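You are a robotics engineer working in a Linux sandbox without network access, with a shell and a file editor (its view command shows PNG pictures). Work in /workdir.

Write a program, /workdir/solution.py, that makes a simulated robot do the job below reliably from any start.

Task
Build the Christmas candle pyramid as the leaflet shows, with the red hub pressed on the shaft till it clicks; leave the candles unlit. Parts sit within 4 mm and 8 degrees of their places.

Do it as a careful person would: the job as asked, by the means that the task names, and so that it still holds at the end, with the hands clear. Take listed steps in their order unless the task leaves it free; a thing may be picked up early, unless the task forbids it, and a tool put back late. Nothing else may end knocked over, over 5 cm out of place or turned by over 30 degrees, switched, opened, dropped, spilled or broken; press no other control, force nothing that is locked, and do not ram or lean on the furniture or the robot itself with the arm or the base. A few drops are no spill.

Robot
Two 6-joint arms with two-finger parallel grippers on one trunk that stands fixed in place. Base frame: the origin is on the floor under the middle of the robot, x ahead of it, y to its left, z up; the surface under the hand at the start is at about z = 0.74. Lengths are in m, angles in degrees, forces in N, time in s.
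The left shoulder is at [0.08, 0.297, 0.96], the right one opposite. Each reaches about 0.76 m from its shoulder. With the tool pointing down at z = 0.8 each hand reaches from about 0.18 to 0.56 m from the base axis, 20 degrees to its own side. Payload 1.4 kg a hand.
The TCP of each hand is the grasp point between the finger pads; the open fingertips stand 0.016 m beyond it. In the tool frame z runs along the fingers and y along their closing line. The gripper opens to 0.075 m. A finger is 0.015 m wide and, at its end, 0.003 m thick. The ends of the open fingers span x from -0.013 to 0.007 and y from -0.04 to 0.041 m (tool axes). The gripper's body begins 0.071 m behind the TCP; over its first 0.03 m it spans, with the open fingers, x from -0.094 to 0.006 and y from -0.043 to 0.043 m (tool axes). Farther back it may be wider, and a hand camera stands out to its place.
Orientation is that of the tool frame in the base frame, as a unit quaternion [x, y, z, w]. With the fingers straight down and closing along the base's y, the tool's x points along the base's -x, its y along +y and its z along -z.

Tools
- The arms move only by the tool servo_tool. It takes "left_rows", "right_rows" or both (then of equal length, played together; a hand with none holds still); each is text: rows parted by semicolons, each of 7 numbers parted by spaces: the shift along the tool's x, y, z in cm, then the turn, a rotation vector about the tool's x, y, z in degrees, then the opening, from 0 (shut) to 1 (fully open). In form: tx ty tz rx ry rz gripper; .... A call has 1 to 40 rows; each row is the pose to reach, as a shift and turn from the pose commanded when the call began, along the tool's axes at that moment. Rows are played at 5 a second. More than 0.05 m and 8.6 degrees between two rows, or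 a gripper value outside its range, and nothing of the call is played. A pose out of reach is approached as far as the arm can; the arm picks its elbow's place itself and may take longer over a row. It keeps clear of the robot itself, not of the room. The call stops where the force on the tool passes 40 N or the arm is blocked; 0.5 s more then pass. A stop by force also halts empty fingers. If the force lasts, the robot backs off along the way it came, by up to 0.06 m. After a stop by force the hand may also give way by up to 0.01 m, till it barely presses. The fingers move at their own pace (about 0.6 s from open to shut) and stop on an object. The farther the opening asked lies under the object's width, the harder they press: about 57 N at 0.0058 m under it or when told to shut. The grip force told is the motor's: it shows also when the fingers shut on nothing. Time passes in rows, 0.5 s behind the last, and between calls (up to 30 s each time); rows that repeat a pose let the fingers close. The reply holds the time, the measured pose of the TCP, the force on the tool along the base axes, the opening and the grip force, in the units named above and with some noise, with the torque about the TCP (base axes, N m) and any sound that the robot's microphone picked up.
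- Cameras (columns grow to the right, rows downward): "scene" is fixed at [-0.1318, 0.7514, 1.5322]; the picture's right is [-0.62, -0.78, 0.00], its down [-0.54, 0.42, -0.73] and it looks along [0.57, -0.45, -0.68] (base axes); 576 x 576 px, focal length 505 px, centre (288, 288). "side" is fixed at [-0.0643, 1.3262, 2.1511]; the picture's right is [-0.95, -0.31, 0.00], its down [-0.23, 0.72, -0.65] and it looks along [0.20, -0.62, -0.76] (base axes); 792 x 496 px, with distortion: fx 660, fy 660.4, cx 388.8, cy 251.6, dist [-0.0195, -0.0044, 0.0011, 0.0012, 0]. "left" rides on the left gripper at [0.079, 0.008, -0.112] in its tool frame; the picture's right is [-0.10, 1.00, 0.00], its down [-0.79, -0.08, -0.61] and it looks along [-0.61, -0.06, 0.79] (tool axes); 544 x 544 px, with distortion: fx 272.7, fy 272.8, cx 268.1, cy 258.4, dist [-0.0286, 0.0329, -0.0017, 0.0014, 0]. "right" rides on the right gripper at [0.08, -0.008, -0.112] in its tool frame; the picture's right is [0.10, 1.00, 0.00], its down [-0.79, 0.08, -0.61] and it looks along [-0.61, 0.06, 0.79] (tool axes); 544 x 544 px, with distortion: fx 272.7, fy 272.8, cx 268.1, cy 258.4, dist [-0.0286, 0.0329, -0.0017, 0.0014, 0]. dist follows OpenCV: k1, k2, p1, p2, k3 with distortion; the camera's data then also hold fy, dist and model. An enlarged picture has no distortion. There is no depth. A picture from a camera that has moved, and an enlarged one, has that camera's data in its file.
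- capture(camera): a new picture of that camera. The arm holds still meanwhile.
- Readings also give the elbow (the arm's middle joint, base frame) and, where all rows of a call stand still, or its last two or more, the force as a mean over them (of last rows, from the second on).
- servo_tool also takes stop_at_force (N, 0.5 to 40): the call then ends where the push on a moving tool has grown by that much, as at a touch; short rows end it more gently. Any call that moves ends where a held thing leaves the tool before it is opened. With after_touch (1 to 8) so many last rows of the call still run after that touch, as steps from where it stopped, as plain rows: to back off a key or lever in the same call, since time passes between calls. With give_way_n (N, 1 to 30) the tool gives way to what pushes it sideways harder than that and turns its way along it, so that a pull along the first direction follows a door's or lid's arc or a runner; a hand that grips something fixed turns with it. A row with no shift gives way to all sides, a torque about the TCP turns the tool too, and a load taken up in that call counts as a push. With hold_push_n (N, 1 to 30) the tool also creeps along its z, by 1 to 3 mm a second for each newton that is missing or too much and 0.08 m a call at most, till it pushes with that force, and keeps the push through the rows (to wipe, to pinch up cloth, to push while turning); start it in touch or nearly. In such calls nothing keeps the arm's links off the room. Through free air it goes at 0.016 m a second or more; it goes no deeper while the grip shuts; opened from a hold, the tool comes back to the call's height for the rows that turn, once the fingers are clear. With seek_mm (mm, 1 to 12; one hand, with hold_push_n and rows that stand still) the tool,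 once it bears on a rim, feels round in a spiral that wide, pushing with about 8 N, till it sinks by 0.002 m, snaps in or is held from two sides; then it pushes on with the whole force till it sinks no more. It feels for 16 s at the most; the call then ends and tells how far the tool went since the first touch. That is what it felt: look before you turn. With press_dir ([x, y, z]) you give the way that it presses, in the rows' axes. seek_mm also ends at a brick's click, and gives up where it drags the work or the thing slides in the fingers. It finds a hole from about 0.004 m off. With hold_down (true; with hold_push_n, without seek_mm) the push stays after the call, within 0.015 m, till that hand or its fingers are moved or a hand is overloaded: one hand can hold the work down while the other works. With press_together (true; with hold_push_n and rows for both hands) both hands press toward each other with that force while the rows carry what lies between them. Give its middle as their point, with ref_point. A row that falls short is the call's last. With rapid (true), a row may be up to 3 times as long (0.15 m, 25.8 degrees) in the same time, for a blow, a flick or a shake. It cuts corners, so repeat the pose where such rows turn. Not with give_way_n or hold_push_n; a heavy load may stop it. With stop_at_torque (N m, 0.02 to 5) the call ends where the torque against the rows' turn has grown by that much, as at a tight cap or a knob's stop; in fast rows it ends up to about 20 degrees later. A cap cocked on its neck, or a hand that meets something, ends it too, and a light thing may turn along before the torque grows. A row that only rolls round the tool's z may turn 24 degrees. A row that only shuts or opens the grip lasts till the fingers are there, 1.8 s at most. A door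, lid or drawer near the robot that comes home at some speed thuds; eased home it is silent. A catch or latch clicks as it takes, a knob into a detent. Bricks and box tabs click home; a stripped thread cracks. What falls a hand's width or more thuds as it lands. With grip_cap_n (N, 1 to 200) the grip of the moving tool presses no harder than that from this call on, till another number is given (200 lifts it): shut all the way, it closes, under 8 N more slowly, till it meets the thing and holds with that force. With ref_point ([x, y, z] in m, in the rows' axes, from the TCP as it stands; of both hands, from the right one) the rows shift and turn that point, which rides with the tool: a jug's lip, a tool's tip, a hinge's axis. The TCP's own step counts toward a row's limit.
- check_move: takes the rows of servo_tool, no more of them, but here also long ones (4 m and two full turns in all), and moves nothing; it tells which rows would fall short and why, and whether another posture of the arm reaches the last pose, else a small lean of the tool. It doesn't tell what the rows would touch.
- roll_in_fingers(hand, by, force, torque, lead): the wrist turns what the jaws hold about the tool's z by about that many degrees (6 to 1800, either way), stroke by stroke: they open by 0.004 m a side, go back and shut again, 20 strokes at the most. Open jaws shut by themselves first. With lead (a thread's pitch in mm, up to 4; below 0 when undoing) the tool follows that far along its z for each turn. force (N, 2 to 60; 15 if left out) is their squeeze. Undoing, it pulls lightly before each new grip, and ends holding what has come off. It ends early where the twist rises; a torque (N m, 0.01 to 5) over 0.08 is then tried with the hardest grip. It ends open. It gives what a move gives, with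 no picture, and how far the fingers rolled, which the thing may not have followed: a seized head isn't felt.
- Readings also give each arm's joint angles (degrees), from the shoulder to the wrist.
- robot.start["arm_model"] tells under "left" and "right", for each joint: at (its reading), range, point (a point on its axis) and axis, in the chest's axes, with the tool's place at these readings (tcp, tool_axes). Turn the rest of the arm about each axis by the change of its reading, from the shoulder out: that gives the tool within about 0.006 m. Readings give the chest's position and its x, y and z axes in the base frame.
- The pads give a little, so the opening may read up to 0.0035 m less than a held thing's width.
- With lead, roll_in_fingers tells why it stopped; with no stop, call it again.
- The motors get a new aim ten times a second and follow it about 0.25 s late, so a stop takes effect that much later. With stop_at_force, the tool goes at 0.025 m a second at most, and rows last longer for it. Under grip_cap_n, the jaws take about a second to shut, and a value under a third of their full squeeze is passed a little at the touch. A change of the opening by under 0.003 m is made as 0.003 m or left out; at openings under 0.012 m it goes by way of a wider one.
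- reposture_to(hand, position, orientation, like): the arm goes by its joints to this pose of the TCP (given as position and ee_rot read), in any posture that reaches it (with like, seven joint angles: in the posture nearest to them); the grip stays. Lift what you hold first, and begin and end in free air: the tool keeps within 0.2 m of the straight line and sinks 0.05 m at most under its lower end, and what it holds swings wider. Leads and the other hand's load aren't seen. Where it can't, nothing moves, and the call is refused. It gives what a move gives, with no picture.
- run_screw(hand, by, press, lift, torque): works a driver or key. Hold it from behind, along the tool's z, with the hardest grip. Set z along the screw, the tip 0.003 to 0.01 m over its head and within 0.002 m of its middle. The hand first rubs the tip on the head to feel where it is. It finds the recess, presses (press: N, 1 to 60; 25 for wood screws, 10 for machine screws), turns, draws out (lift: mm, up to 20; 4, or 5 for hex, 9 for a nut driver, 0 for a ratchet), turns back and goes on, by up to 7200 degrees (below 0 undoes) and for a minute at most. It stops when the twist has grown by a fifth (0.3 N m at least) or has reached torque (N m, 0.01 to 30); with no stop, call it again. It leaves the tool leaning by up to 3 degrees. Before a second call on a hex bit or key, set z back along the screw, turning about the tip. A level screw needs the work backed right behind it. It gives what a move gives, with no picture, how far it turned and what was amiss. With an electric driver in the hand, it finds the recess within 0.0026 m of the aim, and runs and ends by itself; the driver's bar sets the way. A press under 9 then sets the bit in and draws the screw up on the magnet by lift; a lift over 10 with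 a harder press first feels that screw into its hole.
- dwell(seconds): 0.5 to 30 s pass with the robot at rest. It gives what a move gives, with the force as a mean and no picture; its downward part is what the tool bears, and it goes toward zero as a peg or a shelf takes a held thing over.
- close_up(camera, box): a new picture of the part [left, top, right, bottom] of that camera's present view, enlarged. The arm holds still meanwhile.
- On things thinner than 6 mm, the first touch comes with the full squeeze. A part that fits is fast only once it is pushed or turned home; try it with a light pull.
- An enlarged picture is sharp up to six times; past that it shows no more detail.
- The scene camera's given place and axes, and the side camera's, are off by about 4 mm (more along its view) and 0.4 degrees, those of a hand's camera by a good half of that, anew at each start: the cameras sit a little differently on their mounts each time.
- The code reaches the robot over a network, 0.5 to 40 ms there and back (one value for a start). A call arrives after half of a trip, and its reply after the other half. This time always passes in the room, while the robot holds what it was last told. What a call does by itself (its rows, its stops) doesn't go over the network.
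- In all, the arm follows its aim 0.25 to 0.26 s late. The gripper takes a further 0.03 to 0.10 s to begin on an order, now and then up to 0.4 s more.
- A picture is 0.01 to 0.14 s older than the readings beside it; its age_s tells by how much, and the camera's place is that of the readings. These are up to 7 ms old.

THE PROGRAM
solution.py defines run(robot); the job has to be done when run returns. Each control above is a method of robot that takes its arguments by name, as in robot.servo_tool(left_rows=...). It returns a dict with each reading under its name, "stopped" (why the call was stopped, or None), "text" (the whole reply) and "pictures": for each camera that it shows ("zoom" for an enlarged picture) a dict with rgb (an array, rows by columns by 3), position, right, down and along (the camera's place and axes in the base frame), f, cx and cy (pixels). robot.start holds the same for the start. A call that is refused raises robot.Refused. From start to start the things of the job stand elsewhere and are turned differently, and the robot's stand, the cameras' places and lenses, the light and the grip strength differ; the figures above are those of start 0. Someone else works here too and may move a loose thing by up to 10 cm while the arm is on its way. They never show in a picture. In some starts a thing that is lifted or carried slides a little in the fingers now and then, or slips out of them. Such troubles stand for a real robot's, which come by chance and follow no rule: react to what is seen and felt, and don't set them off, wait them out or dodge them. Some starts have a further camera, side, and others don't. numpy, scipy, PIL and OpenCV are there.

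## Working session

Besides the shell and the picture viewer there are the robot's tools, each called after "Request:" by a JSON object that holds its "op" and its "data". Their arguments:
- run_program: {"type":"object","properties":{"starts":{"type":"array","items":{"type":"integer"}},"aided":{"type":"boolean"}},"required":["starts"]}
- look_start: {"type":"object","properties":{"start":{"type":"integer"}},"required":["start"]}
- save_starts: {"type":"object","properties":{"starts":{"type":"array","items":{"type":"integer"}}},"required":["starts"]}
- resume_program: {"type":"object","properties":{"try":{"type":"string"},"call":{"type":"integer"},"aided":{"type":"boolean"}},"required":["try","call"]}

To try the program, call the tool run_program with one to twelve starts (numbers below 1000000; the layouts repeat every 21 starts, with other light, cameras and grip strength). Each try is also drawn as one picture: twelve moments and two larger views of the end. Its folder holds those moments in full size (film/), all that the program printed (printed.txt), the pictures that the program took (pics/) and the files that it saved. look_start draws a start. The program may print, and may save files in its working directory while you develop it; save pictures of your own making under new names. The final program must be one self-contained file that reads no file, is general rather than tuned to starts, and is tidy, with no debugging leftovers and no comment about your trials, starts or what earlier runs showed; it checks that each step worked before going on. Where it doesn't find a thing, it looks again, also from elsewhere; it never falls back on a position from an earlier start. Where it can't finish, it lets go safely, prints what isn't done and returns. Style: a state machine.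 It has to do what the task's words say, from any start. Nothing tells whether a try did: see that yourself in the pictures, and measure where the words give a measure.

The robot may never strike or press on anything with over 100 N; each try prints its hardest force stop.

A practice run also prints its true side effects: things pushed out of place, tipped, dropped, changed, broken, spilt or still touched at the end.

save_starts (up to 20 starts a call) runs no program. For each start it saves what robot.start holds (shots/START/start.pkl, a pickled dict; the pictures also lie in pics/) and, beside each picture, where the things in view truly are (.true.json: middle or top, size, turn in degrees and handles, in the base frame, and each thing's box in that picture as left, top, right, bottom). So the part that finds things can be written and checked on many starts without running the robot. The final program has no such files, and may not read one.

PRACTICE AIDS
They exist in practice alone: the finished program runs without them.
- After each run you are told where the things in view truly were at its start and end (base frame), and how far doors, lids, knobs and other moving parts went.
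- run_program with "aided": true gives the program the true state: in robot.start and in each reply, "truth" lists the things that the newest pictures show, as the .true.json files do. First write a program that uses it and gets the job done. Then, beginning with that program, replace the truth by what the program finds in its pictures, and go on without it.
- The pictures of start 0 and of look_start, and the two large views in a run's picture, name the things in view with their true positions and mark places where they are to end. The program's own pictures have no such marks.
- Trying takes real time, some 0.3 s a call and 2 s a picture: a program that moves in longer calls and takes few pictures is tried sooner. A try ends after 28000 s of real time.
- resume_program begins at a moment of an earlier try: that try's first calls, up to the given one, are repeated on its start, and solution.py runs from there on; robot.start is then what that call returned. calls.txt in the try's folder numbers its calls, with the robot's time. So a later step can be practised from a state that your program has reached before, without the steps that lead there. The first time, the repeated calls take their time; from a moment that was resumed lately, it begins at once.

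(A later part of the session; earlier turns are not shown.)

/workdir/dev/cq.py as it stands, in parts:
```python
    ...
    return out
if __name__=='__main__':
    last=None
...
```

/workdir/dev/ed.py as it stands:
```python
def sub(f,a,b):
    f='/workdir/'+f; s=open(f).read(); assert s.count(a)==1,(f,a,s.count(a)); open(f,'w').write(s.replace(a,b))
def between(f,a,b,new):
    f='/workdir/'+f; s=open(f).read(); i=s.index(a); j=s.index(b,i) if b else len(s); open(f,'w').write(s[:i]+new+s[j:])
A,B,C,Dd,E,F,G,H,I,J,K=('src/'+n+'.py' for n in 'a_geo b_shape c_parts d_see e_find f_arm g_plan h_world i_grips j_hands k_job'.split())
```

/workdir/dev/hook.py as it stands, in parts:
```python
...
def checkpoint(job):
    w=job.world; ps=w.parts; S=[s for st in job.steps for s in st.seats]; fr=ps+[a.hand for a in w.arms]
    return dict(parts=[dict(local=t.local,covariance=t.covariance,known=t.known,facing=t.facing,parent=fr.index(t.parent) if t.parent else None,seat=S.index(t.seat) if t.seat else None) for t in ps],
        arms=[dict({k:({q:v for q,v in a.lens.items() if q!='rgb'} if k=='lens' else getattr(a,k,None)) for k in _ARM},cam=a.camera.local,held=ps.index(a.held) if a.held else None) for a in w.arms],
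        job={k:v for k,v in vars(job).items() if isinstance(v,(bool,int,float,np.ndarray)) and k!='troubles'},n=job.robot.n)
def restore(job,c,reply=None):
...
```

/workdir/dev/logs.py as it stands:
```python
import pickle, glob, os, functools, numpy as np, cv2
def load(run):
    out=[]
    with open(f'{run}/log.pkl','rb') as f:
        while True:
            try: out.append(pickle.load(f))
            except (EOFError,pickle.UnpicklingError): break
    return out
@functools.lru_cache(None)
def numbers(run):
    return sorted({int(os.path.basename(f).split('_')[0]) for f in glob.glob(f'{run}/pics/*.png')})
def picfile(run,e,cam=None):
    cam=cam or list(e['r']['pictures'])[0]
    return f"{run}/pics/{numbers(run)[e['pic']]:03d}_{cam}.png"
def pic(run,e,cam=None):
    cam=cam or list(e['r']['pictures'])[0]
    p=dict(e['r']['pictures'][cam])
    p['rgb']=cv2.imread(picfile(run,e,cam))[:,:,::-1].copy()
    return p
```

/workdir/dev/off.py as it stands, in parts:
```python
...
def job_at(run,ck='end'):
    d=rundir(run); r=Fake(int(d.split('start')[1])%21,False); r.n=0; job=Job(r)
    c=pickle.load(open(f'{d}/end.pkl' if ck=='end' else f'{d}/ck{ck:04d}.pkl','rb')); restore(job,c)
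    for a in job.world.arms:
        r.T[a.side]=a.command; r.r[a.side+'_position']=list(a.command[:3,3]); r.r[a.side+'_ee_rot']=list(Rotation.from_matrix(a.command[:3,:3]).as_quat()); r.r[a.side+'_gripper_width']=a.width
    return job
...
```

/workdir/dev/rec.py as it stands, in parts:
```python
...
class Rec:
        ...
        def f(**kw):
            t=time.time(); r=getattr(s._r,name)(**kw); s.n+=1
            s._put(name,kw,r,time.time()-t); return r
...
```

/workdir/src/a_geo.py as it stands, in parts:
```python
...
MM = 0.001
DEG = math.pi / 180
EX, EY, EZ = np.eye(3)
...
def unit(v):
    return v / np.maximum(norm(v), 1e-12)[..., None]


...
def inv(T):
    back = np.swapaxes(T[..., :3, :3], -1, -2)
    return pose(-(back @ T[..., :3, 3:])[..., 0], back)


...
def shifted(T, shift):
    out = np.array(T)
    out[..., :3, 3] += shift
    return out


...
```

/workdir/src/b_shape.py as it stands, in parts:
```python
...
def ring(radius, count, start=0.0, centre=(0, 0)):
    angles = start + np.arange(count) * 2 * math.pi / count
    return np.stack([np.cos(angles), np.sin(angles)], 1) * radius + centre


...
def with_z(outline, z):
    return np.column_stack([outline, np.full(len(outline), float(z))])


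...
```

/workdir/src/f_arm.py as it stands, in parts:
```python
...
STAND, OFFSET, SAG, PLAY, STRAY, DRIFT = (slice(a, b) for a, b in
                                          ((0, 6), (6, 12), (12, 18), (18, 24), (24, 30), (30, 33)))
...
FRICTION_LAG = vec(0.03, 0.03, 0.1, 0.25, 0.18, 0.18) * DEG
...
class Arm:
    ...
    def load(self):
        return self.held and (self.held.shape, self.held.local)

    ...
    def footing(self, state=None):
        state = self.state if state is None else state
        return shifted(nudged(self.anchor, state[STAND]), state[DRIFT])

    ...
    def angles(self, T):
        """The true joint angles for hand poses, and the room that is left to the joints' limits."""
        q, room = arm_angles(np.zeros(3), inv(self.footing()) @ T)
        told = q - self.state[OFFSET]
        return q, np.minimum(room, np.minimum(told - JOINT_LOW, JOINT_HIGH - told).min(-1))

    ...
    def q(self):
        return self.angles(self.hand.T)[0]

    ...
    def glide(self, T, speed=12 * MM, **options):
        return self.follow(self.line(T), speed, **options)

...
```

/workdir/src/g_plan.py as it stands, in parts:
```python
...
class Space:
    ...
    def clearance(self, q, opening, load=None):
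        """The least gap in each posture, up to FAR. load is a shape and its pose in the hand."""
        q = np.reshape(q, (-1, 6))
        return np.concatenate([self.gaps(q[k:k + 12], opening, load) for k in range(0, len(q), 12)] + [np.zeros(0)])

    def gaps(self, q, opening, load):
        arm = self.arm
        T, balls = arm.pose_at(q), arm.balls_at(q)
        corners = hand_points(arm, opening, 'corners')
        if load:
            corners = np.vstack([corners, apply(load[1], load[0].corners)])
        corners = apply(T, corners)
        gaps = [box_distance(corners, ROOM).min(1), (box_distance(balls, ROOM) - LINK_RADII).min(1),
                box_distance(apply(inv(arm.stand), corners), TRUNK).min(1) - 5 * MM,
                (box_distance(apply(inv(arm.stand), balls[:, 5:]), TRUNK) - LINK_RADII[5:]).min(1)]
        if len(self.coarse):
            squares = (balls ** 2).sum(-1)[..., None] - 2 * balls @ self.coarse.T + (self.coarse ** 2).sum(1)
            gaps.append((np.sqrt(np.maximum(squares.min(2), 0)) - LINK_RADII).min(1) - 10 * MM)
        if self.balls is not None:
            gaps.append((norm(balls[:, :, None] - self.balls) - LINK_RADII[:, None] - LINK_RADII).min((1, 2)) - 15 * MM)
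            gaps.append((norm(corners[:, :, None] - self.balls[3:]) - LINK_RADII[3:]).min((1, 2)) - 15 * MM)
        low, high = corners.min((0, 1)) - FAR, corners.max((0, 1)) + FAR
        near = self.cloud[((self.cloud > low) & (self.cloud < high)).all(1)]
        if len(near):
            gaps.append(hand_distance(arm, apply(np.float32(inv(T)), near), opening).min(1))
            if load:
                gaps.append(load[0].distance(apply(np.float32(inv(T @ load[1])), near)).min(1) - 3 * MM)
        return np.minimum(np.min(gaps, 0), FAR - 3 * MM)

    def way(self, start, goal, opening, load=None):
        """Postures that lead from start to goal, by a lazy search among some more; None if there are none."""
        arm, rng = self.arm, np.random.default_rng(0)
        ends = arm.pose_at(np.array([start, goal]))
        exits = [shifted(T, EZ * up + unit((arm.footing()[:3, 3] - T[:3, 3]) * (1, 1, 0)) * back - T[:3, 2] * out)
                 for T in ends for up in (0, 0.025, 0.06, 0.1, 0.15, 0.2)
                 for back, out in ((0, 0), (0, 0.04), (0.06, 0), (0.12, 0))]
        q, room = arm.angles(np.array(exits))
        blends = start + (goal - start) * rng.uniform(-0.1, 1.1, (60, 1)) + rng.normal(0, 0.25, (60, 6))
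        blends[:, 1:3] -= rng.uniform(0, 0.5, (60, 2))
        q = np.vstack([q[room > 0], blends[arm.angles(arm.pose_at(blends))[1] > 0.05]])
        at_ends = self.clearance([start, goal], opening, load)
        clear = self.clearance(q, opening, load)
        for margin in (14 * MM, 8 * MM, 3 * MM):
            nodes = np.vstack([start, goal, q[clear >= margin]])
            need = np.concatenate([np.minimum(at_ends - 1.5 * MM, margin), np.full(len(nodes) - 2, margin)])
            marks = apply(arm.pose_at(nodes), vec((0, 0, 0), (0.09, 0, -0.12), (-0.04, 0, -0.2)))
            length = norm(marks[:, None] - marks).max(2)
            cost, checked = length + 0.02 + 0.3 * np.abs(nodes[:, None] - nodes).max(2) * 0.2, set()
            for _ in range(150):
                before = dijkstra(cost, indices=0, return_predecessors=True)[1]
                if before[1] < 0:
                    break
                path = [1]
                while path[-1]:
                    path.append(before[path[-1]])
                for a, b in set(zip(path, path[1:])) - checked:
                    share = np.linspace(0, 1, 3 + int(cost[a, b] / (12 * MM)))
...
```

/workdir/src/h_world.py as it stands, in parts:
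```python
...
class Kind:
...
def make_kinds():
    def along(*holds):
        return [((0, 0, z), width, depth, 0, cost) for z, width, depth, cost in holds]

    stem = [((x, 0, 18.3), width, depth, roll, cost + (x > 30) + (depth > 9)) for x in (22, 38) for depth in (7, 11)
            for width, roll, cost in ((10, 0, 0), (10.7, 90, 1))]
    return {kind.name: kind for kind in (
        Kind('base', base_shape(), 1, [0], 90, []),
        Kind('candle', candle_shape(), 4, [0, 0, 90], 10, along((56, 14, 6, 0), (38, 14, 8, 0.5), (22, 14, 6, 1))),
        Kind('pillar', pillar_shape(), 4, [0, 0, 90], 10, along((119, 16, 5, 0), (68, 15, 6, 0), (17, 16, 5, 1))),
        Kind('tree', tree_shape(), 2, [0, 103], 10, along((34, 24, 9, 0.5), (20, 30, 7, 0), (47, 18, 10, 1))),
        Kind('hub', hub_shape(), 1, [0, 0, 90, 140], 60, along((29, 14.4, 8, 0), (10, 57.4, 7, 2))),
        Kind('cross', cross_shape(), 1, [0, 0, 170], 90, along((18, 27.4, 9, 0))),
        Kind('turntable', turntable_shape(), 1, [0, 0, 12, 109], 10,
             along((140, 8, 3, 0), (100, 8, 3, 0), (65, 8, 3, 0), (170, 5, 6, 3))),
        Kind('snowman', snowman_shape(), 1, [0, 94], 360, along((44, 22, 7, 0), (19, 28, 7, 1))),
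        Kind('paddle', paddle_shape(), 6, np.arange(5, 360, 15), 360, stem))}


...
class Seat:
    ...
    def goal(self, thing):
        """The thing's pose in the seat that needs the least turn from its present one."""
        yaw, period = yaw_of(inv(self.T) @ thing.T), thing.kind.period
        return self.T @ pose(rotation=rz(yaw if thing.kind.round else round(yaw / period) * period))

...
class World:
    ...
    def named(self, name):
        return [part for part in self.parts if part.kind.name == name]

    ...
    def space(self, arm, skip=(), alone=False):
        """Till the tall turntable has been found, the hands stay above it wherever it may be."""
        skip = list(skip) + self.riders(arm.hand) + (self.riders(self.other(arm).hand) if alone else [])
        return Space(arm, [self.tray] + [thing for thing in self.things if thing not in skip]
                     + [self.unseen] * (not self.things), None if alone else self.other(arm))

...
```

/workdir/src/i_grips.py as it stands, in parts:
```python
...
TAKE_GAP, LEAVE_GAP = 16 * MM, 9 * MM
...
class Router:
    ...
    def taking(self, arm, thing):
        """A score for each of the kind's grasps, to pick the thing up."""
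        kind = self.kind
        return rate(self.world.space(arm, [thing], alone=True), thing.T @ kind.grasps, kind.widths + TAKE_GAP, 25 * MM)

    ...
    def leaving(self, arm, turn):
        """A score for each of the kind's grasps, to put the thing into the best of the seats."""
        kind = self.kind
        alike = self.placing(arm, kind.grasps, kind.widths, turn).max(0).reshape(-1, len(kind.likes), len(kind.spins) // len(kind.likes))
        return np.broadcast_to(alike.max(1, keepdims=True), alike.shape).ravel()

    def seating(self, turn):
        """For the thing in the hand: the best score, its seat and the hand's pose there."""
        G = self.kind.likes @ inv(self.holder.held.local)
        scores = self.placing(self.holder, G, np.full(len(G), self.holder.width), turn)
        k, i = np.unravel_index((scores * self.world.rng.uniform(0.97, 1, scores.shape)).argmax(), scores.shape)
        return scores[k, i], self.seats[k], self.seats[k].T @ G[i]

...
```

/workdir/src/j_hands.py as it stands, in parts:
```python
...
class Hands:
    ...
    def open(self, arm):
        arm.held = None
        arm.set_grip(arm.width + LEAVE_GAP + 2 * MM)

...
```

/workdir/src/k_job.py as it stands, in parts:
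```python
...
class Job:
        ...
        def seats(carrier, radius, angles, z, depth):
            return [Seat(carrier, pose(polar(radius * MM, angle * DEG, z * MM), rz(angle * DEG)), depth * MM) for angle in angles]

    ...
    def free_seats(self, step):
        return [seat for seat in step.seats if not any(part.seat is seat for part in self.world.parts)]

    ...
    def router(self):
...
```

Request:
{"op": "run_program", "data": {"starts": [8,12,13,14,15,16,17,18,19,20]}}

```text
start 8: the program ran to its end; ended at 54 s after 43 calls; force stops 0; side effects: none; picture: runs/027_start8/film.png
truly, at the start (base frame, m): eight-sided pyramid base middle [0.556, 0.038, 0.758], turned -90.0 degrees; white turntable middle [0.622, -0.301, 0.84], turned -90.0 degrees; wooden snowman middle [0.368, 0.128, 0.778], turned -153.0 degrees; wooden fir tree middle [0.352, 0.215, 0.773], turned 20.0 degrees; wooden fir tree middle [0.374, 0.04, 0.782], turned -69.0 degrees; turned pillar middle [0.489, -0.12, 0.819], turned -90.0 degrees; turned pillar middle [0.489, -0.166, 0.819], turned -90.0 degrees; turned pillar middle [0.489, -0.212, 0.819], turned -90.0 degrees; turned pillar middle [0.489, -0.258, 0.819], turned -90.0 degrees; top cross middle [0.622, -0.174, 0.761], turned -90.0 degrees; fan paddle middle [0.489, 0.338, 0.771], turned -90.0 degrees; fan paddle middle [0.353, 0.307, 0.752], turned -66.0 degrees; fan paddle middle [0.489, 0.188, 0.771], turned -90.0 degrees; fan paddle middle [0.662, 0.386, 0.754], turned 88.0 degrees; fan paddle middle [0.625, 0.263, 0.771], turned -90.0 degrees; fan paddle middle [0.625, 0.188, 0.771], turned -90.0 degrees
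truly, at the end (base frame, m): eight-sided pyramid base middle [0.556, 0.038, 0.758], turned -90.0 degrees; white turntable middle [0.622, -0.301, 0.84], turned -90.0 degrees; wooden snowman middle [0.368, 0.128, 0.778], turned -153.0 degrees; wooden fir tree middle [0.352, 0.215, 0.773], turned 20.0 degrees; wooden fir tree middle [0.374, 0.04, 0.782], turned -69.0 degrees; turned pillar middle [0.489, -0.12, 0.819], turned -90.0 degrees; turned pillar middle [0.489, -0.166, 0.819], turned -90.0 degrees; turned pillar middle [0.489, -0.212, 0.819], turned -90.0 degrees; turned pillar middle [0.489, -0.258, 0.819], turned -90.0 degrees; top cross middle [0.622, -0.174, 0.761], turned -90.0 degrees; fan paddle middle [0.489, 0.338, 0.771], turned -90.0 degrees; fan paddle middle [0.353, 0.307, 0.752], turned -66.0 degrees; fan paddle middle [0.489, 0.188, 0.771], turned -90.0 degrees; fan paddle middle [0.662, 0.386, 0.754], turned 88.0 degrees; fan paddle middle [0.625, 0.263, 0.771], turned -90.0 degrees; fan paddle middle [0.625, 0.188, 0.771], turned -90.0 degrees
seated 0 troubles 0 calls 43

start 12: the program ran to its end; ended at 44 s after 43 calls; force stops 0; side effects: none; picture: runs/027_start12/film.png
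truly, at the start (base frame, m): eight-sided pyramid base middle [0.52, 0.16, 0.758], turned -90.0 degrees; white turntable middle [0.565, -0.159, 0.84], turned -90.0 degrees; wooden snowman middle [0.358, 0.216, 0.781], turned -90.0 degrees; wooden fir tree middle [0.292, 0.22, 0.773], turned 0.0 degrees; wooden fir tree middle [0.363, -0.082, 0.782], turned -168.0 degrees; turned pillar middle [0.432, 0.022, 0.819], turned -90.0 degrees; turned pillar middle [0.432, -0.024, 0.819], turned -90.0 degrees; turned pillar middle [0.432, -0.07, 0.819], turned -90.0 degrees; turned pillar middle [0.432, -0.116, 0.819], turned -90.0 degrees; top cross middle [0.565, -0.032, 0.761], turned -90.0 degrees; fan paddle middle [0.433, 0.48, 0.771], turned -90.0 degrees; fan paddle middle [0.466, 0.383, 0.756], turned -164.0 degrees; fan paddle middle [0.298, 0.334, 0.756], turned 9.0 degrees; fan paddle middle [0.588, 0.497, 0.766], turned 109.0 degrees; fan paddle middle [0.569, 0.405, 0.771], turned -90.0 degrees; fan paddle middle [0.569, 0.33, 0.771], turned -90.0 degrees
truly, at the end (base frame, m): eight-sided pyramid base middle [0.52, 0.16, 0.758], turned -90.0 degrees; white turntable middle [0.565, -0.159, 0.84], turned -90.0 degrees; wooden snowman middle [0.358, 0.216, 0.781], turned -90.0 degrees; wooden fir tree middle [0.292, 0.22, 0.773], turned 0.0 degrees; wooden fir tree middle [0.363, -0.082, 0.782], turned -168.0 degrees; turned pillar middle [0.432, 0.022, 0.819], turned -90.0 degrees; turned pillar middle [0.432, -0.024, 0.819], turned -90.0 degrees; turned pillar middle [0.432, -0.07, 0.819], turned -90.0 degrees; turned pillar middle [0.432, -0.116, 0.819], turned -90.0 degrees; top cross middle [0.565, -0.032, 0.761], turned -90.0 degrees; fan paddle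 middle [0.433, 0.48, 0.771], turned -90.0 degrees; fan paddle middle [0.466, 0.383, 0.756], turned -164.0 degrees; fan paddle middle [0.298, 0.334, 0.756], turned 9.0 degrees; fan paddle middle [0.588, 0.497, 0.766], turned 109.0 degrees; fan paddle middle [0.569, 0.405, 0.771], turned -90.0 degrees; fan paddle middle [0.569, 0.33, 0.771], turned -90.0 degrees
seated 0 troubles 0 calls 43

start 13: the program ran to its end; ended at 45 s after 43 calls; force stops 0; side effects: none; picture: runs/027_start13/film.png
truly, at the start (base frame, m): eight-sided pyramid base middle [0.571, 0.108, 0.758], turned -88.0 degrees; white turntable middle [0.629, -0.209, 0.84], turned -88.0 degrees; wooden snowman middle [0.407, 0.158, 0.781], turned -88.0 degrees; wooden fir tree middle [0.351, 0.414, 0.782], turned 114.0 degrees; wooden fir tree middle [0.368, 0.017, 0.782], turned 108.0 degrees; turned pillar middle [0.488, -0.033, 0.819], turned -88.0 degrees; turned pillar middle [0.49, -0.079, 0.819], turned -88.0 degrees; turned pillar middle [0.492, -0.125, 0.819], turned -88.0 degrees; turned pillar middle [0.494, -0.171, 0.819], turned -88.0 degrees; top cross middle [0.623, -0.082, 0.761], turned -88.0 degrees; fan paddle middle [0.407, 0.507, 0.756], turned -25.0 degrees; fan paddle middle [0.474, 0.349, 0.771], turned -88.0 degrees; fan paddle middle [0.338, 0.285, 0.752], turned -65.0 degrees; fan paddle middle [0.607, 0.43, 0.771], turned -88.0 degrees; fan paddle middle [0.642, 0.355, 0.762], turned -98.0 degrees; fan paddle middle [0.538, 0.258, 0.761], turned 40.0 degrees
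truly, at the end (base frame, m): eight-sided pyramid base middle [0.571, 0.108, 0.758], turned -88.0 degrees; white turntable middle [0.629, -0.209, 0.84], turned -88.0 degrees; wooden snowman middle [0.407, 0.158, 0.781], turned -88.0 degrees; wooden fir tree middle [0.351, 0.414, 0.782], turned 114.0 degrees; wooden fir tree middle [0.368, 0.017, 0.782], turned 108.0 degrees; turned pillar middle [0.488, -0.033, 0.819], turned -88.0 degrees; turned pillar middle [0.49, -0.079, 0.819], turned -88.0 degrees; turned pillar middle [0.492, -0.125, 0.819], turned -88.0 degrees; turned pillar middle [0.494, -0.171, 0.819], turned -88.0 degrees; top cross middle [0.623, -0.082, 0.761], turned -88.0 degrees; fan paddle middle [0.407, 0.507, 0.756], turned -25.0 degrees; fan paddle middle [0.474, 0.349, 0.771], turned -88.0 degrees; fan paddle middle [0.338, 0.285, 0.752], turned -65.0 degrees; fan paddle middle [0.607, 0.43, 0.771], turned -88.0 degrees; fan paddle middle [0.642, 0.355, 0.762], turned -98.0 degrees; fan paddle middle [0.538, 0.258, 0.761], turned 40.0 degrees
seated 0 troubles 0 calls 43

start 14: the program ran to its end; ended at 47 s after 43 calls; force stops 0; side effects: none; picture: runs/027_start14/film.png
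truly, at the start (base frame, m): eight-sided pyramid base middle [0.57, 0.16, 0.758], turned -90.0 degrees; white turntable middle [0.615, -0.159, 0.84], turned -90.0 degrees; wooden snowman middle [0.408, 0.216, 0.781], turned -90.0 degrees; wooden fir tree middle [0.348, 0.248, 0.773], turned 102.0 degrees; wooden fir tree middle [0.348, 0.05, 0.773], turned 84.0 degrees; turned pillar middle [0.482, 0.022, 0.819], turned -90.0 degrees; turned pillar middle [0.482, -0.024, 0.819], turned -90.0 degrees; turned pillar middle [0.482, -0.07, 0.819], turned -90.0 degrees; turned pillar middle [0.482, -0.116, 0.819], turned -90.0 degrees; top cross middle [0.615, -0.032, 0.761], turned -90.0 degrees; fan paddle middle [0.393, 0.559, 0.756], turned 26.0 degrees; fan paddle middle [0.458, 0.342, 0.761], turned -176.0 degrees; fan paddle middle [0.389, 0.432, 0.756], turned 179.0 degrees; fan paddle middle [0.619, 0.48, 0.771], turned -90.0 degrees; fan paddle middle [0.619, 0.405, 0.771], turned -90.0 degrees; fan paddle middle [0.619, 0.33, 0.771], turned -90.0 degrees
truly, at the end (base frame, m): eight-sided pyramid base middle [0.57, 0.16, 0.758], turned -90.0 degrees; white turntable middle [0.615, -0.159, 0.84], turned -90.0 degrees; wooden snowman middle [0.408, 0.216, 0.781], turned -90.0 degrees; wooden fir tree middle [0.348, 0.248, 0.773], turned 102.0 degrees; wooden fir tree middle [0.348, 0.05, 0.773], turned 84.0 degrees; turned pillar middle [0.482, 0.022, 0.819], turned -90.0 degrees; turned pillar middle [0.482, -0.024, 0.819], turned -90.0 degrees; turned pillar middle [0.482, -0.07, 0.819], turned -90.0 degrees; turned pillar middle [0.482, -0.116, 0.819], turned -90.0 degrees; top cross middle [0.615, -0.032, 0.761], turned -90.0 degrees; fan paddle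 middle [0.393, 0.559, 0.756], turned 26.0 degrees; fan paddle middle [0.458, 0.342, 0.761], turned -176.0 degrees; fan paddle middle [0.389, 0.432, 0.756], turned 179.0 degrees; fan paddle middle [0.619, 0.48, 0.771], turned -90.0 degrees; fan paddle middle [0.619, 0.405, 0.771], turned -90.0 degrees; fan paddle middle [0.619, 0.33, 0.771], turned -90.0 degrees
seated 0 troubles 0 calls 43

start 15: the program ran to its end; ended at 50 s after 43 calls; force stops 0; side effects: none; picture: runs/027_start15/film.png
truly, at the start (base frame, m): eight-sided pyramid base middle [0.52, 0.11, 0.758], turned -90.0 degrees; white turntable middle [0.565, -0.209, 0.84], turned -90.0 degrees; wooden snowman middle [0.294, 0.174, 0.769], turned -13.0 degrees; wooden fir tree middle [0.295, 0.273, 0.773], turned 72.0 degrees; wooden fir tree middle [0.288, 0.105, 0.752], turned -132.0 degrees; turned pillar middle [0.432, -0.028, 0.819], turned -90.0 degrees; turned pillar middle [0.432, -0.074, 0.819], turned -90.0 degrees; turned pillar middle [0.432, -0.12, 0.819], turned -90.0 degrees; turned pillar middle [0.432, -0.166, 0.819], turned -90.0 degrees; top cross middle [0.565, -0.082, 0.761], turned -90.0 degrees; fan paddle middle [0.36, 0.464, 0.765], turned 48.0 degrees; fan paddle middle [0.432, 0.355, 0.771], turned -90.0 degrees; fan paddle middle [0.432, 0.28, 0.771], turned -90.0 degrees; fan paddle middle [0.568, 0.43, 0.771], turned -90.0 degrees; fan paddle middle [0.568, 0.355, 0.771], turned -90.0 degrees; fan paddle middle [0.589, 0.285, 0.767], turned -71.0 degrees
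truly, at the end (base frame, m): eight-sided pyramid base middle [0.52, 0.11, 0.758], turned -90.0 degrees; white turntable middle [0.565, -0.209, 0.84], turned -90.0 degrees; wooden snowman middle [0.294, 0.174, 0.769], turned -13.0 degrees; wooden fir tree middle [0.295, 0.273, 0.773], turned 72.0 degrees; wooden fir tree middle [0.288, 0.105, 0.752], turned -132.0 degrees; turned pillar middle [0.432, -0.028, 0.819], turned -90.0 degrees; turned pillar middle [0.432, -0.074, 0.819], turned -90.0 degrees; turned pillar middle [0.432, -0.12, 0.819], turned -90.0 degrees; turned pillar middle [0.432, -0.166, 0.819], turned -90.0 degrees; top cross middle [0.565, -0.082, 0.761], turned -90.0 degrees; fan paddle middle [0.36, 0.464, 0.765], turned 48.0 degrees; fan paddle middle [0.432, 0.355, 0.771], turned -90.0 degrees; fan paddle middle [0.432, 0.28, 0.771], turned -90.0 degrees; fan paddle middle [0.568, 0.43, 0.771], turned -90.0 degrees; fan paddle middle [0.568, 0.355, 0.771], turned -90.0 degrees; fan paddle middle [0.589, 0.285, 0.767], turned -71.0 degrees
seated 0 troubles 0 calls 43

start 16: the program ran to its end; ended at 47 s after 43 calls; force stops 0; side effects: none; picture: runs/027_start16/film.png
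truly, at the start (base frame, m): eight-sided pyramid base middle [0.57, 0.01, 0.758], turned -90.0 degrees; white turntable middle [0.615, -0.309, 0.84], turned -90.0 degrees; wooden snowman middle [0.651, 0.195, 0.778], turned -158.0 degrees; wooden fir tree middle [0.446, 0.129, 0.764], turned 114.0 degrees; wooden fir tree middle [0.408, 0.01, 0.785], turned -90.0 degrees; turned pillar middle [0.482, -0.128, 0.819], turned -90.0 degrees; turned pillar middle [0.482, -0.174, 0.819], turned -90.0 degrees; turned pillar middle [0.482, -0.22, 0.819], turned -90.0 degrees; turned pillar middle [0.482, -0.266, 0.819], turned -90.0 degrees; top cross middle [0.615, -0.182, 0.761], turned -90.0 degrees; fan paddle middle [0.468, 0.344, 0.771], turned 56.0 degrees; fan paddle middle [0.483, 0.255, 0.771], turned -90.0 degrees; fan paddle middle [0.548, 0.169, 0.767], turned -93.0 degrees; fan paddle middle [0.619, 0.33, 0.771], turned -90.0 degrees; fan paddle middle [0.619, 0.255, 0.771], turned -90.0 degrees; fan paddle middle [0.348, 0.228, 0.751], turned -156.0 degrees
truly, at the end (base frame, m): eight-sided pyramid base middle [0.57, 0.01, 0.758], turned -90.0 degrees; white turntable middle [0.615, -0.309, 0.84], turned -90.0 degrees; wooden snowman middle [0.651, 0.195, 0.778], turned -158.0 degrees; wooden fir tree middle [0.446, 0.129, 0.764], turned 114.0 degrees; wooden fir tree middle [0.408, 0.01, 0.785], turned -90.0 degrees; turned pillar middle [0.482, -0.128, 0.819], turned -90.0 degrees; turned pillar middle [0.482, -0.174, 0.819], turned -90.0 degrees; turned pillar middle [0.482, -0.22, 0.819], turned -90.0 degrees; turned pillar middle [0.482, -0.266, 0.819], turned -90.0 degrees; top cross middle [0.615, -0.182, 0.761], turned -90.0 degrees; fan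 paddle middle [0.468, 0.344, 0.771], turned 56.0 degrees; fan paddle middle [0.483, 0.255, 0.771], turned -90.0 degrees; fan paddle middle [0.548, 0.169, 0.767], turned -93.0 degrees; fan paddle middle [0.619, 0.33, 0.771], turned -90.0 degrees; fan paddle middle [0.619, 0.255, 0.771], turned -90.0 degrees; fan paddle middle [0.348, 0.228, 0.751], turned -156.0 degrees
seated 0 troubles 0 calls 43

start 17: the program ran to its end; ended at 53 s after 43 calls; force stops 0; side effects: none; picture: runs/027_start17/film.png
truly, at the start (base frame, m): eight-sided pyramid base middle [0.47, 0.06, 0.758], turned -90.0 degrees; white turntable middle [0.515, -0.259, 0.84], turned -90.0 degrees; wooden snowman middle [0.238, 0.16, 0.769], turned 105.0 degrees; wooden fir tree middle [0.279, 0.412, 0.782], turned 91.0 degrees; wooden fir tree middle [0.248, 0.069, 0.773], turned 178.0 degrees; turned pillar middle [0.382, -0.078, 0.819], turned -90.0 degrees; turned pillar middle [0.382, -0.124, 0.819], turned -90.0 degrees; turned pillar middle [0.382, -0.17, 0.819], turned -90.0 degrees; turned pillar middle [0.382, -0.216, 0.819], turned -90.0 degrees; top cross middle [0.515, -0.132, 0.761], turned -90.0 degrees; fan paddle middle [0.383, 0.38, 0.771], turned -90.0 degrees; fan paddle middle [0.383, 0.305, 0.771], turned -90.0 degrees; fan paddle middle [0.383, 0.23, 0.771], turned -90.0 degrees; fan paddle middle [0.535, 0.392, 0.767], turned -56.0 degrees; fan paddle middle [0.519, 0.305, 0.771], turned -90.0 degrees; fan paddle middle [0.542, 0.201, 0.756], turned -87.0 degrees
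truly, at the end (base frame, m): eight-sided pyramid base middle [0.47, 0.06, 0.758], turned -90.0 degrees; white turntable middle [0.515, -0.259, 0.84], turned -90.0 degrees; wooden snowman middle [0.238, 0.16, 0.769], turned 105.0 degrees; wooden fir tree middle [0.279, 0.412, 0.782], turned 91.0 degrees; wooden fir tree middle [0.248, 0.069, 0.773], turned 178.0 degrees; turned pillar middle [0.382, -0.078, 0.819], turned -90.0 degrees; turned pillar middle [0.382, -0.124, 0.819], turned -90.0 degrees; turned pillar middle [0.382, -0.17, 0.819], turned -90.0 degrees; turned pillar middle [0.382, -0.216, 0.819], turned -90.0 degrees; top cross middle [0.515, -0.132, 0.761], turned -90.0 degrees; fan paddle middle [0.383, 0.38, 0.771], turned -90.0 degrees; fan paddle middle [0.383, 0.305, 0.771], turned -90.0 degrees; fan paddle middle [0.383, 0.23, 0.771], turned -90.0 degrees; fan paddle middle [0.535, 0.392, 0.767], turned -56.0 degrees; fan paddle middle [0.519, 0.305, 0.771], turned -90.0 degrees; fan paddle middle [0.542, 0.201, 0.756], turned -87.0 degrees
seated 0 troubles 0 calls 43

start 18: the program ran to its end; ended at 49 s after 43 calls; force stops 0; side effects: none; picture: runs/027_start18/film.png
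truly, at the start (base frame, m): eight-sided pyramid base middle [0.57, 0.06, 0.758], turned -90.0 degrees; white turntable middle [0.615, -0.259, 0.84], turned -90.0 degrees; wooden snowman middle [0.364, 0.377, 0.778], turned 36.0 degrees; wooden fir tree middle [0.336, 0.134, 0.773], turned 179.0 degrees; wooden fir tree middle [0.347, 0.053, 0.773], turned 54.0 degrees; turned pillar middle [0.482, -0.078, 0.819], turned -90.0 degrees; turned pillar middle [0.482, -0.124, 0.819], turned -90.0 degrees; turned pillar middle [0.482, -0.17, 0.819], turned -90.0 degrees; turned pillar middle [0.482, -0.216, 0.819], turned -90.0 degrees; top cross middle [0.615, -0.132, 0.761], turned -90.0 degrees; fan paddle middle [0.472, 0.391, 0.772], turned 80.0 degrees; fan paddle middle [0.483, 0.305, 0.771], turned -90.0 degrees; fan paddle middle [0.483, 0.23, 0.771], turned -90.0 degrees; fan paddle middle [0.619, 0.38, 0.771], turned -90.0 degrees; fan paddle middle [0.619, 0.305, 0.771], turned -90.0 degrees; fan paddle middle [0.619, 0.23, 0.771], turned -90.0 degrees
truly, at the end (base frame, m): eight-sided pyramid base middle [0.57, 0.06, 0.758], turned -90.0 degrees; white turntable middle [0.615, -0.259, 0.84], turned -90.0 degrees; wooden snowman middle [0.364, 0.377, 0.778], turned 36.0 degrees; wooden fir tree middle [0.336, 0.134, 0.773], turned 179.0 degrees; wooden fir tree middle [0.347, 0.053, 0.773], turned 54.0 degrees; turned pillar middle [0.482, -0.078, 0.819], turned -90.0 degrees; turned pillar middle [0.482, -0.124, 0.819], turned -90.0 degrees; turned pillar middle [0.482, -0.17, 0.819], turned -90.0 degrees; turned pillar middle [0.482, -0.216, 0.819], turned -90.0 degrees; top cross middle [0.615, -0.132, 0.761], turned -90.0 degrees; fan paddle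 middle [0.472, 0.391, 0.772], turned 80.0 degrees; fan paddle middle [0.483, 0.305, 0.771], turned -90.0 degrees; fan paddle middle [0.483, 0.23, 0.771], turned -90.0 degrees; fan paddle middle [0.619, 0.38, 0.771], turned -90.0 degrees; fan paddle middle [0.619, 0.305, 0.771], turned -90.0 degrees; fan paddle middle [0.619, 0.23, 0.771], turned -90.0 degrees
seated 0 troubles 0 calls 43

start 19: the program ran to its end; ended at 46 s after 43 calls; force stops 0; side effects: none; picture: runs/027_start19/film.png
truly, at the start (base frame, m): eight-sided pyramid base middle [0.601, 0.089, 0.758], turned -3.0 degrees; white turntable middle [0.609, -0.259, 0.84], turned -91.0 degrees; wooden snowman middle [0.465, 0.171, 0.778], turned -7.0 degrees; wooden fir tree middle [0.377, 0.302, 0.782], turned 102.0 degrees; wooden fir tree middle [0.439, 0.053, 0.782], turned 125.0 degrees; turned pillar middle [0.48, -0.076, 0.819], turned -91.0 degrees; turned pillar middle [0.479, -0.122, 0.819], turned -91.0 degrees; turned pillar middle [0.478, -0.168, 0.819], turned -91.0 degrees; turned pillar middle [0.477, -0.214, 0.819], turned -91.0 degrees; top cross middle [0.612, -0.132, 0.761], turned -91.0 degrees; fan paddle middle [0.441, 0.396, 0.772], turned -125.0 degrees; fan paddle middle [0.486, 0.307, 0.771], turned -91.0 degrees; fan paddle middle [0.485, 0.232, 0.771], turned -91.0 degrees; fan paddle middle [0.657, 0.4, 0.755], turned -91.0 degrees; fan paddle middle [0.623, 0.267, 0.771], turned -150.0 degrees; fan paddle middle [0.353, 0.135, 0.751], turned -174.0 degrees
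truly, at the end (base frame, m): eight-sided pyramid base middle [0.601, 0.089, 0.758], turned -3.0 degrees; white turntable middle [0.609, -0.259, 0.84], turned -91.0 degrees; wooden snowman middle [0.465, 0.171, 0.778], turned -7.0 degrees; wooden fir tree middle [0.377, 0.302, 0.782], turned 102.0 degrees; wooden fir tree middle [0.439, 0.053, 0.782], turned 125.0 degrees; turned pillar middle [0.48, -0.076, 0.819], turned -91.0 degrees; turned pillar middle [0.479, -0.122, 0.819], turned -91.0 degrees; turned pillar middle [0.478, -0.168, 0.819], turned -91.0 degrees; turned pillar middle [0.477, -0.214, 0.819], turned -91.0 degrees; top cross middle [0.612, -0.132, 0.761], turned -91.0 degrees; fan paddle middle [0.441, 0.396, 0.772], turned -125.0 degrees; fan paddle middle [0.486, 0.307, 0.771], turned -91.0 degrees; fan paddle middle [0.485, 0.232, 0.771], turned -91.0 degrees; fan paddle middle [0.657, 0.4, 0.755], turned -91.0 degrees; fan paddle middle [0.623, 0.267, 0.771], turned -150.0 degrees; fan paddle middle [0.353, 0.135, 0.751], turned -174.0 degrees
seated 0 troubles 0 calls 43

start 20: the program ran to its end; ended at 50 s after 43 calls; force stops 0; side effects: none; picture: runs/027_start20/film.png
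truly, at the start (base frame, m): eight-sided pyramid base middle [0.573, 0.155, 0.758], turned -91.0 degrees; white turntable middle [0.612, -0.164, 0.84], turned -91.0 degrees; wooden snowman middle [0.462, 0.282, 0.761], turned -77.0 degrees; wooden fir tree middle [0.377, 0.285, 0.782], turned -80.0 degrees; wooden fir tree middle [0.372, 0.069, 0.782], turned -95.0 degrees; turned pillar middle [0.482, 0.019, 0.819], turned -91.0 degrees; turned pillar middle [0.482, -0.027, 0.819], turned -91.0 degrees; turned pillar middle [0.481, -0.073, 0.819], turned -91.0 degrees; turned pillar middle [0.48, -0.119, 0.819], turned -91.0 degrees; top cross middle [0.614, -0.037, 0.761], turned -91.0 degrees; fan paddle middle [0.491, 0.477, 0.771], turned -91.0 degrees; fan paddle middle [0.489, 0.402, 0.771], turned -91.0 degrees; fan paddle middle [0.488, 0.327, 0.771], turned -91.0 degrees; fan paddle middle [0.627, 0.474, 0.771], turned -91.0 degrees; fan paddle middle [0.37, 0.449, 0.753], turned 151.0 degrees; fan paddle middle [0.624, 0.324, 0.771], turned -91.0 degrees
truly, at the end (base frame, m): eight-sided pyramid base middle [0.573, 0.155, 0.758], turned -91.0 degrees; white turntable middle [0.612, -0.164, 0.84], turned -91.0 degrees; wooden snowman middle [0.462, 0.282, 0.761], turned -77.0 degrees; wooden fir tree middle [0.377, 0.285, 0.782], turned -80.0 degrees; wooden fir tree middle [0.372, 0.069, 0.782], turned -95.0 degrees; turned pillar middle [0.482, 0.019, 0.819], turned -91.0 degrees; turned pillar middle [0.482, -0.027, 0.819], turned -91.0 degrees; turned pillar middle [0.481, -0.073, 0.819], turned -91.0 degrees; turned pillar middle [0.48, -0.119, 0.819], turned -91.0 degrees; top cross middle [0.614, -0.037, 0.761], turned -91.0 degrees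; fan paddle middle [0.491, 0.477, 0.771], turned -91.0 degrees; fan paddle middle [0.489, 0.402, 0.771], turned -91.0 degrees; fan paddle middle [0.488, 0.327, 0.771], turned -91.0 degrees; fan paddle middle [0.627, 0.474, 0.771], turned -91.0 degrees; fan paddle middle [0.37, 0.449, 0.753], turned 151.0 degrees; fan paddle middle [0.624, 0.324, 0.771], turned -91.0 degrees
seated 0 troubles 0 calls 43
```

```bash
cd /workdir && ls runs/02[067]_*/ck0043.pkl | wc -l && cat > dev/dry.py <<'E'
# dry run: the logic on a kinematic stand-in with perfect sight, from the survey checkpoints
from off import *
import off,sys,traceback
def surveyed(k):
    return [os.path.basename(os.path.dirname(p)) for p in sorted(glob.glob(f'/workdir/runs/02[067]_start{k}/ck0043.pkl'))][-1]
OUT=[]
def _log(*a): OUT.append(' '.join(map(str,a)))
import base as _b
_b.log=off.log=_log
class F:
    views=[]
def sight(self,eyes,things,*a,**k):
    eyes[0].robot.pics+=len(eyes)+1
    return F
Hands.sight=sight; Hands.face=lambda *a:None
_co=Hands.close_on
def close_on(self,thing,grip):
    grip.arm.robot.held[grip.arm.side]=grip.width; return _co(self,thing,grip)
Hands.close_on=close_on
def insert(self,eyes,seat,*a):
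    arm=eyes[0]; thing=arm.held
    arm.glide(shifted(seat.goal(thing),EZ*(seat.depth+5*MM))@inv(thing.local)); arm.glide(seat.goal(thing)@inv(thing.local)); thing.local=inv(arm.hand.T)@seat.goal(thing)
    arm.robot.calls+=6; arm.robot.pics+=15
Hands.insert=insert
FRICTION_LAG[:]=0
def dry(k,stop=None):
    job=job_at(surveyed(k),43); OUT.clear(); t=time.time(); state=job.choose; n=0
    for a in job.world.arms: a.state[STRAY]=0; a.state[DRIFT]=0
    job.world.named('snowman')[0].facing[0]=20
    try:
        while state and n<400:
            n+=1; OUT.append('== '+state.__name__)
            state=state()
            if job.step and job.step.name==stop: break
    except Exception as e:
        OUT.append('!! '+repr(e)+' '+' < '.join(f.name for f in traceback.extract_tb(e.__traceback__)[::-1]))
        if not isinstance(e,Blocked): traceback.print_exc()
    c=collections.Counter(OUT); r=job.robot
    open(f'/workdir/tmp/dry{k}.txt','w').write('\n'.join(l for l in OUT if not l.startswith(('==','   grasp','   width','   final','   steered')))+'\n')
    pickle.dump(checkpoint(job),open(f'/workdir/tmp/dry{k}.pkl','wb'))
    print(k,'kit %.0f %.0f'%tuple(inv(job.world.arms[0].stand)[:2,3]*1000),'seated',sum(p.seat is not None for p in job.world.parts),'over',c['== hand_over'],'steer',c['== steer'],'calls',r.calls,'pics',r.pics,'%.0fs'%(time.time()-t),job.step and job.step.name,OUT[-1] if OUT[-1][0]=='!' else '',flush=True)
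    return job
if __name__=='__main__':
    for k in sys.argv[1:]: dry(int(k))
E
cd dev && export OMP_NUM_THREADS=1 OPENBLAS_NUM_THREADS=1 && timeout 550 python3 dry.py 6 && cat ../tmp/dry6.txt | cut -c1-170
```

```text
21
6 kit 583 161 seated 8 over 0 steer 0 calls 151 pics 192 14s cross !! NoWay('no grip brings the cross to its place') plan < dry
   route turntable 10.6 [('right', 60, array([ 2.,  1., 98.]))] turn 0 0.4s
   route turntable 10.6 [] turn 0 0.0s
   put right lean 60 [-0.09  0.04  6.  ] 10.6
   eyes 2 [array([ 0.6 ,  0.56, -0.58]), array([ 0.21, -0.78, -0.59])] 0.2763114531972577
   route snowman 11.4 [('left', 15, array([ 0.,  0., 45.]))] turn 0 0.6s
   route snowman 11.2 [] turn 0 0.0s
   put left lean 15 [-34.99   0.15  22.09] 11.2
   eyes 2 [array([-0.16, -0.19, -0.97]), array([ 0.64,  0.57, -0.51])] 0.2752637119162119
   route tree 11.2 [('left', 30, array([ 2., -1., 36.]))] turn 0 1.6s
   route tree 11.6 [] turn 0 0.0s
   put left lean 30 [17.53 30.42 22.13] 11.6
   eyes 2 [array([ 0.03,  0.06, -1.  ]), array([ 0.94, -0.1 , -0.31])] 0.2731746190661177
   route tree 7.4 [('right', 60, array([-3., -1., 50.]))] turn 0 1.0s
   route tree 8.0 [] turn 0 0.0s
   put right lean 60 [ 17.49 -30.2   22.1 ] 8.0
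   eyes 2 [array([ 0.8 ,  0.51, -0.33]), array([ 0.44, -0.69, -0.58])] 0.4382484878261307
   route pillar 13.0 [('left', 42, array([  0.,  -0., 118.]))] turn 0 1.3s
   route pillar 12.9 [] turn 0 0.0s
   put left lean 42 [51.92 51.98  8.  ] 13.0
   eyes 2 [array([ 0.61, -0.2 , -0.77]), array([-0.1 ,  0.91, -0.4 ])] 0.2741650567201413
   route pillar 11.2 [('left', 42, array([ -0.,   0., 118.]))] turn 0 0.9s
   route pillar 11.1 [] turn 0 0.0s
   put left lean 42 [ 51.85 -51.96   8.  ] 11.1
   eyes 2 [array([ 0.63,  0.13, -0.77]), array([ 0.11,  0.94, -0.31])] 0.2731829014239511
   route pillar 13.0 [('left', 36, array([ -0.,  -0., 118.]))] turn 0 0.9s
   route pillar 13.0 [] turn 0 0.0s
   put left lean 36 [-52.09 -51.89   8.  ] 13.0
   eyes 2 [array([ 0.47, -0.37, -0.8 ]), array([-0.12,  0.73, -0.67])] 0.2774416105986499
   route pillar 13.0 [('left', 30, array([-0.,  0., 68.]))] turn 0 0.5s
   route pillar 13.0 [] turn 0 0.0s
   put left lean 30 [-52.03  52.05   8.  ] 13.0
   eyes 2 [array([ 0.64, -0.21, -0.74]), array([ 0.18,  0.77, -0.61])] 0.27662983372478367
   route cross 0.0 [] turn 0 0.1s
!! NoWay('no grip brings the cross to its place') plan < dry
```

```bash
cd /workdir/dev && export OMP_NUM_THREADS=1 OPENBLAS_NUM_THREADS=1 && cat >> dry.py <<'E'
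def at_end(k):
    job=job_at(surveyed(k),43); restore(job,pickle.load(open(f'/workdir/tmp/dry{k}.pkl','rb')))
    r=job.robot
    for a in job.world.arms:
        r.T[a.side]=a.command; r.r[a.side+'_position']=list(a.command[:3,3]); r.r[a.side+'_ee_rot']=list(Rotation.from_matrix(a.command[:3,:3]).as_quat()); r.r[a.side+'_gripper_width']=a.width; r.held[a.side]=a.width
    job.step=next((step for step in job.steps if job.free_seats(step)),None)
    return job
def lean_of(G): return np.round(np.arccos(np.clip(-G[...,2,2],-1,1))/DEG)
E
cat > t1.py <<'E'
from dry import *
job=at_end(6); w=job.world; R=job.router(); k=R.kind
print(len(k.grasps),np.unique(lean_of(k.grasps)))
for a in w.arms:
    t=R.taking(a,job.cross); l=R.leaving(a,0.0)
    print(a.side,(t>0).sum(),t.max(),np.unique(lean_of(k.grasps[t>0])),(l>0).sum(),l.max(),np.unique(lean_of(k.grasps[l>0])))
    T=job.cross.T@k.grasps; q,room=a.angles(T); sp=w.space(a,[job.cross],alone=True)
    ok=room>.04; print(ok.sum(), np.sort(sp.clearance(q[ok],.0274+TAKE_GAP))[::-1][:20]*1000)
    T=R.seats[0].T@k.grasps; q,room=a.angles(T); 
    ok=room>.04; print(ok.sum(), np.sort(sp.clearance(q[ok],.0274+TAKE_GAP))[::-1][:20]*1000)
print({n:(len(k.grasps)) for n,k in w.kinds.items() if k.holds})
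E
python3 t1.py
```

```text
252 [ 0.  6. 12. 15. 18. 30. 45.]
left 0 0.0 [] 16 0.011689891557020108 [30. 45.]
0 []
4 [17.   17.   13.37  3.45]
right 0 0.0 [] 0 0.0 []
0 []
0 []
{'candle': 3240, 'pillar': 2448, 'tree': 2124, 'hub': 1368, 'cross': 252, 'turntable': 2412, 'snowman': 1908, 'paddle': 298}
```

```bash
cd /workdir/dev && export OMP_NUM_THREADS=1 OPENBLAS_NUM_THREADS=1 && python3 - <<'E'
from ed import *
sub(H,"along((18, 27.4, 9, 0))","along((18, 27.4, 9, 0), (20, 27.4, 9, 0.5), (21, 27.4, 10, 1))")
E
python3 t1.py; timeout 550 python3 dry.py 6 && grep -v eyes ../tmp/dry6.txt | tail -n +25| cut -c1-170
```

```text
1260 [ 0.  6. 12. 15. 18. 24. 30. 36. 42. 45. 48. 54. 60. 75.]
left 14 0.012737962885505303 [42. 48.] 504 0.012995957165146422 [24. 30. 36. 42. 45. 48. 54. 60. 75.]
60 [11.43 11.43 11.43 11.15 11.15 11.15 11.15  9.55  9.55  9.55  9.33  9.33  9.33  9.33  7.19  5.34 -1.16 -1.16 -1.77 -1.87]
184 [17. 17. 17. 17. 17. 17. 17. 17. 17. 17. 17. 17. 17. 17. 17. 17. 17. 17. 17. 17.]
right 37 0.012991268484359164 [36. 42. 48. 54.] 76 0.010380640092412317 [60. 75.]
89 [11.81 11.81 11.81 11.81 11.43 11.43 11.43 11.43 11.43 11.43 11.43 11.43 11.15 11.06 11.06 11.   10.88 10.88 10.88 10.82]
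19 [17.   17.   17.   15.37 15.37 15.37 15.37 13.91 13.91 13.91 13.91 13.91 13.91 12.45 12.45 11.39 11.22 10.51  9.98]
{'candle': 3240, 'pillar': 2448, 'tree': 2124, 'hub': 1368, 'cross': 1260, 'turntable': 2412, 'snowman': 1908, 'paddle': 298}
6 kit 583 161 seated 10 over 0 steer 0 calls 203 pics 261 34s candle !! NoWay('no free way') travel < put < put < dry
   route cross 12.2 [('left', 48, array([-2.,  1., 22.]))] turn 0 0.2s
   route cross 12.7 [] turn 0 0.0s
   put left lean 48 [ -0.09   0.04 134.  ] 12.7
   route candle 13.0 [('left', 36, array([-0., -0., 56.]))] turn 0 3.9s
   route candle 13.0 [] turn 0 0.0s
   put left lean 36 [-85.09   0.1    6.  ] 12.9
   route candle 12.5 [('left', 30, array([ 0., -0., 56.]))] turn 0 2.6s
   route candle 12.5 [] turn 0 0.0s
   put left lean 30 [-0.03 85.04  6.  ] 12.5
!! NoWay('no free way') travel < put < put < dry
```

```bash
cd /workdir/dev && export OMP_NUM_THREADS=1 OPENBLAS_NUM_THREADS=1 && python3 - <<'E'
from ed import *
sub(G,"""        exits = [shifted(T, EZ * up + unit((arm.footing()[:3, 3] - T[:3, 3]) * (1, 1, 0)) * back - T[:3, 2] * out)
                 for T in ends for up in (0, 0.025, 0.06, 0.1, 0.15, 0.2)
                 for back, out in ((0, 0), (0, 0.04), (0.06, 0), (0.12, 0))]
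""","""        steps = [with_z(ring(radius, count, up * 9), up) for up in (0, 0.025, 0.06, 0.1, 0.15, 0.2)
                 for radius, count in ((0, 1), (0.03, 5), (0.1, 5))]
        exits = [shifted(T, step) for T in ends for step in np.vstack([*steps, np.outer((-0.02, -0.05, -0.1), T[:3, 2])])]
""")
sub(G,"for margin in (14 * MM, 8 * MM, 3 * MM):","for margin in (14 * MM, 8 * MM, 4 * MM, 1.5 * MM):")
sub(G,"near)).min(1) - 3 * MM)","near)).min(1) - 2 * MM)")
sub(G,"for _ in range(150):","for _ in range(250):")
E
(timeout 550 python3 dry.py 6 > ../tmp/o1 & timeout 550 python3 dry.py 0 > ../tmp/o2; wait); cat ../tmp/o1 ../tmp/o2; grep -v 'eyes\|\[\] turn 0' ../tmp/dry6.txt | tail -n +19| cut -c1-170
```

```text
6 kit 583 161 seated 10 over 0 steer 0 calls 203 pics 261 66s candle !! NoWay('no free way') travel < put < put < dry
0 kit 502 212 seated 10 over 0 steer 0 calls 205 pics 261 64s candle !! NoWay('no free way') travel < put < put < dry
   route candle 13.0 [('left', 36, array([-0., -0., 56.]))] turn 0 4.0s
   put left lean 36 [-85.09   0.1    6.  ] 12.9
   route candle 12.5 [('left', 30, array([ 0., -0., 56.]))] turn 0 2.9s
   put left lean 30 [-0.03 85.04  6.  ] 12.5
!! NoWay('no free way') travel < put < put < dry
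```

```bash
cd /workdir/dev && export OMP_NUM_THREADS=1 OPENBLAS_NUM_THREADS=1 && cat > t1.py <<'E'
from dry import *
job=at_end(6); w=job.world; R=job.router(); k=R.kind
a=R.holder; score,seat,T=R.seating(0.0); sp=w.space(a)
print(score,seat.T[:3,3],a.q/DEG,sp.clearance([a.q],a.width,a.load()), a.held.T[:3,3], a.width)
for up in (0,.027,.04,.06,.08,.1,.15):
    q,room=a.angles(shifted(T,EZ*up)); q0,r0=a.angles(shifted(a.hand.T,EZ*up)); print(up,q/DEG,room,sp.clearance([q],a.width,a.load())*1000,sp.clearance([q],a.width)*1000,'| start',r0,sp.clearance([q0],a.width,a.load())*1000,sp.clearance([q0],a.width)*1000)
E
python3 t1.py
```

```text
0.012464986563554785 [-0.    0.09  0.01] [-53.76  47.24  -7.58 -41.15  29.5  -94.26] [0.01] [-0.16 -0.15  0.03] 0.014
0 [  7.39  65.67 -38.15 -28.58 -29.63  93.36] 0.3659882396738392 [-8.76] [17.] | start 0.37935774319262494 [11.] [17.]
0.027 [  7.38  63.81 -40.75 -24.12 -29.63  93.38] 0.31148156019129813 [13.] [17.] | start 0.37890186716751373 [17.] [17.]
0.04 [  7.37  63.16 -42.47 -21.76 -29.63  93.39] 0.27742893408608316 [17.] [17.] | start 0.37868257564622 [17.] [17.]
0.06 [  7.36  62.54 -45.83 -17.79 -29.63  93.41] 0.21512927678293403 [17.] [17.] | start 0.3783454631342571 [17.] [17.]
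0.08 [  7.34  62.52 -50.34 -13.26 -29.63  93.42] 0.14081628573206473 [17.] [17.] | start 0.3780086643140175 [17.] [17.]
0.1 [  7.33  63.48 -56.76  -7.82 -29.63  93.44] 0.054489962868315533 [17.] [17.] | start 0.3197108195395672 [17.] [17.]
0.15 [  7.3   67.8  -76.24   7.33 -29.63  93.48] -0.21388415833986896 [17.] [17.] | start 0.1245780071051496 [17.] [17.]
```

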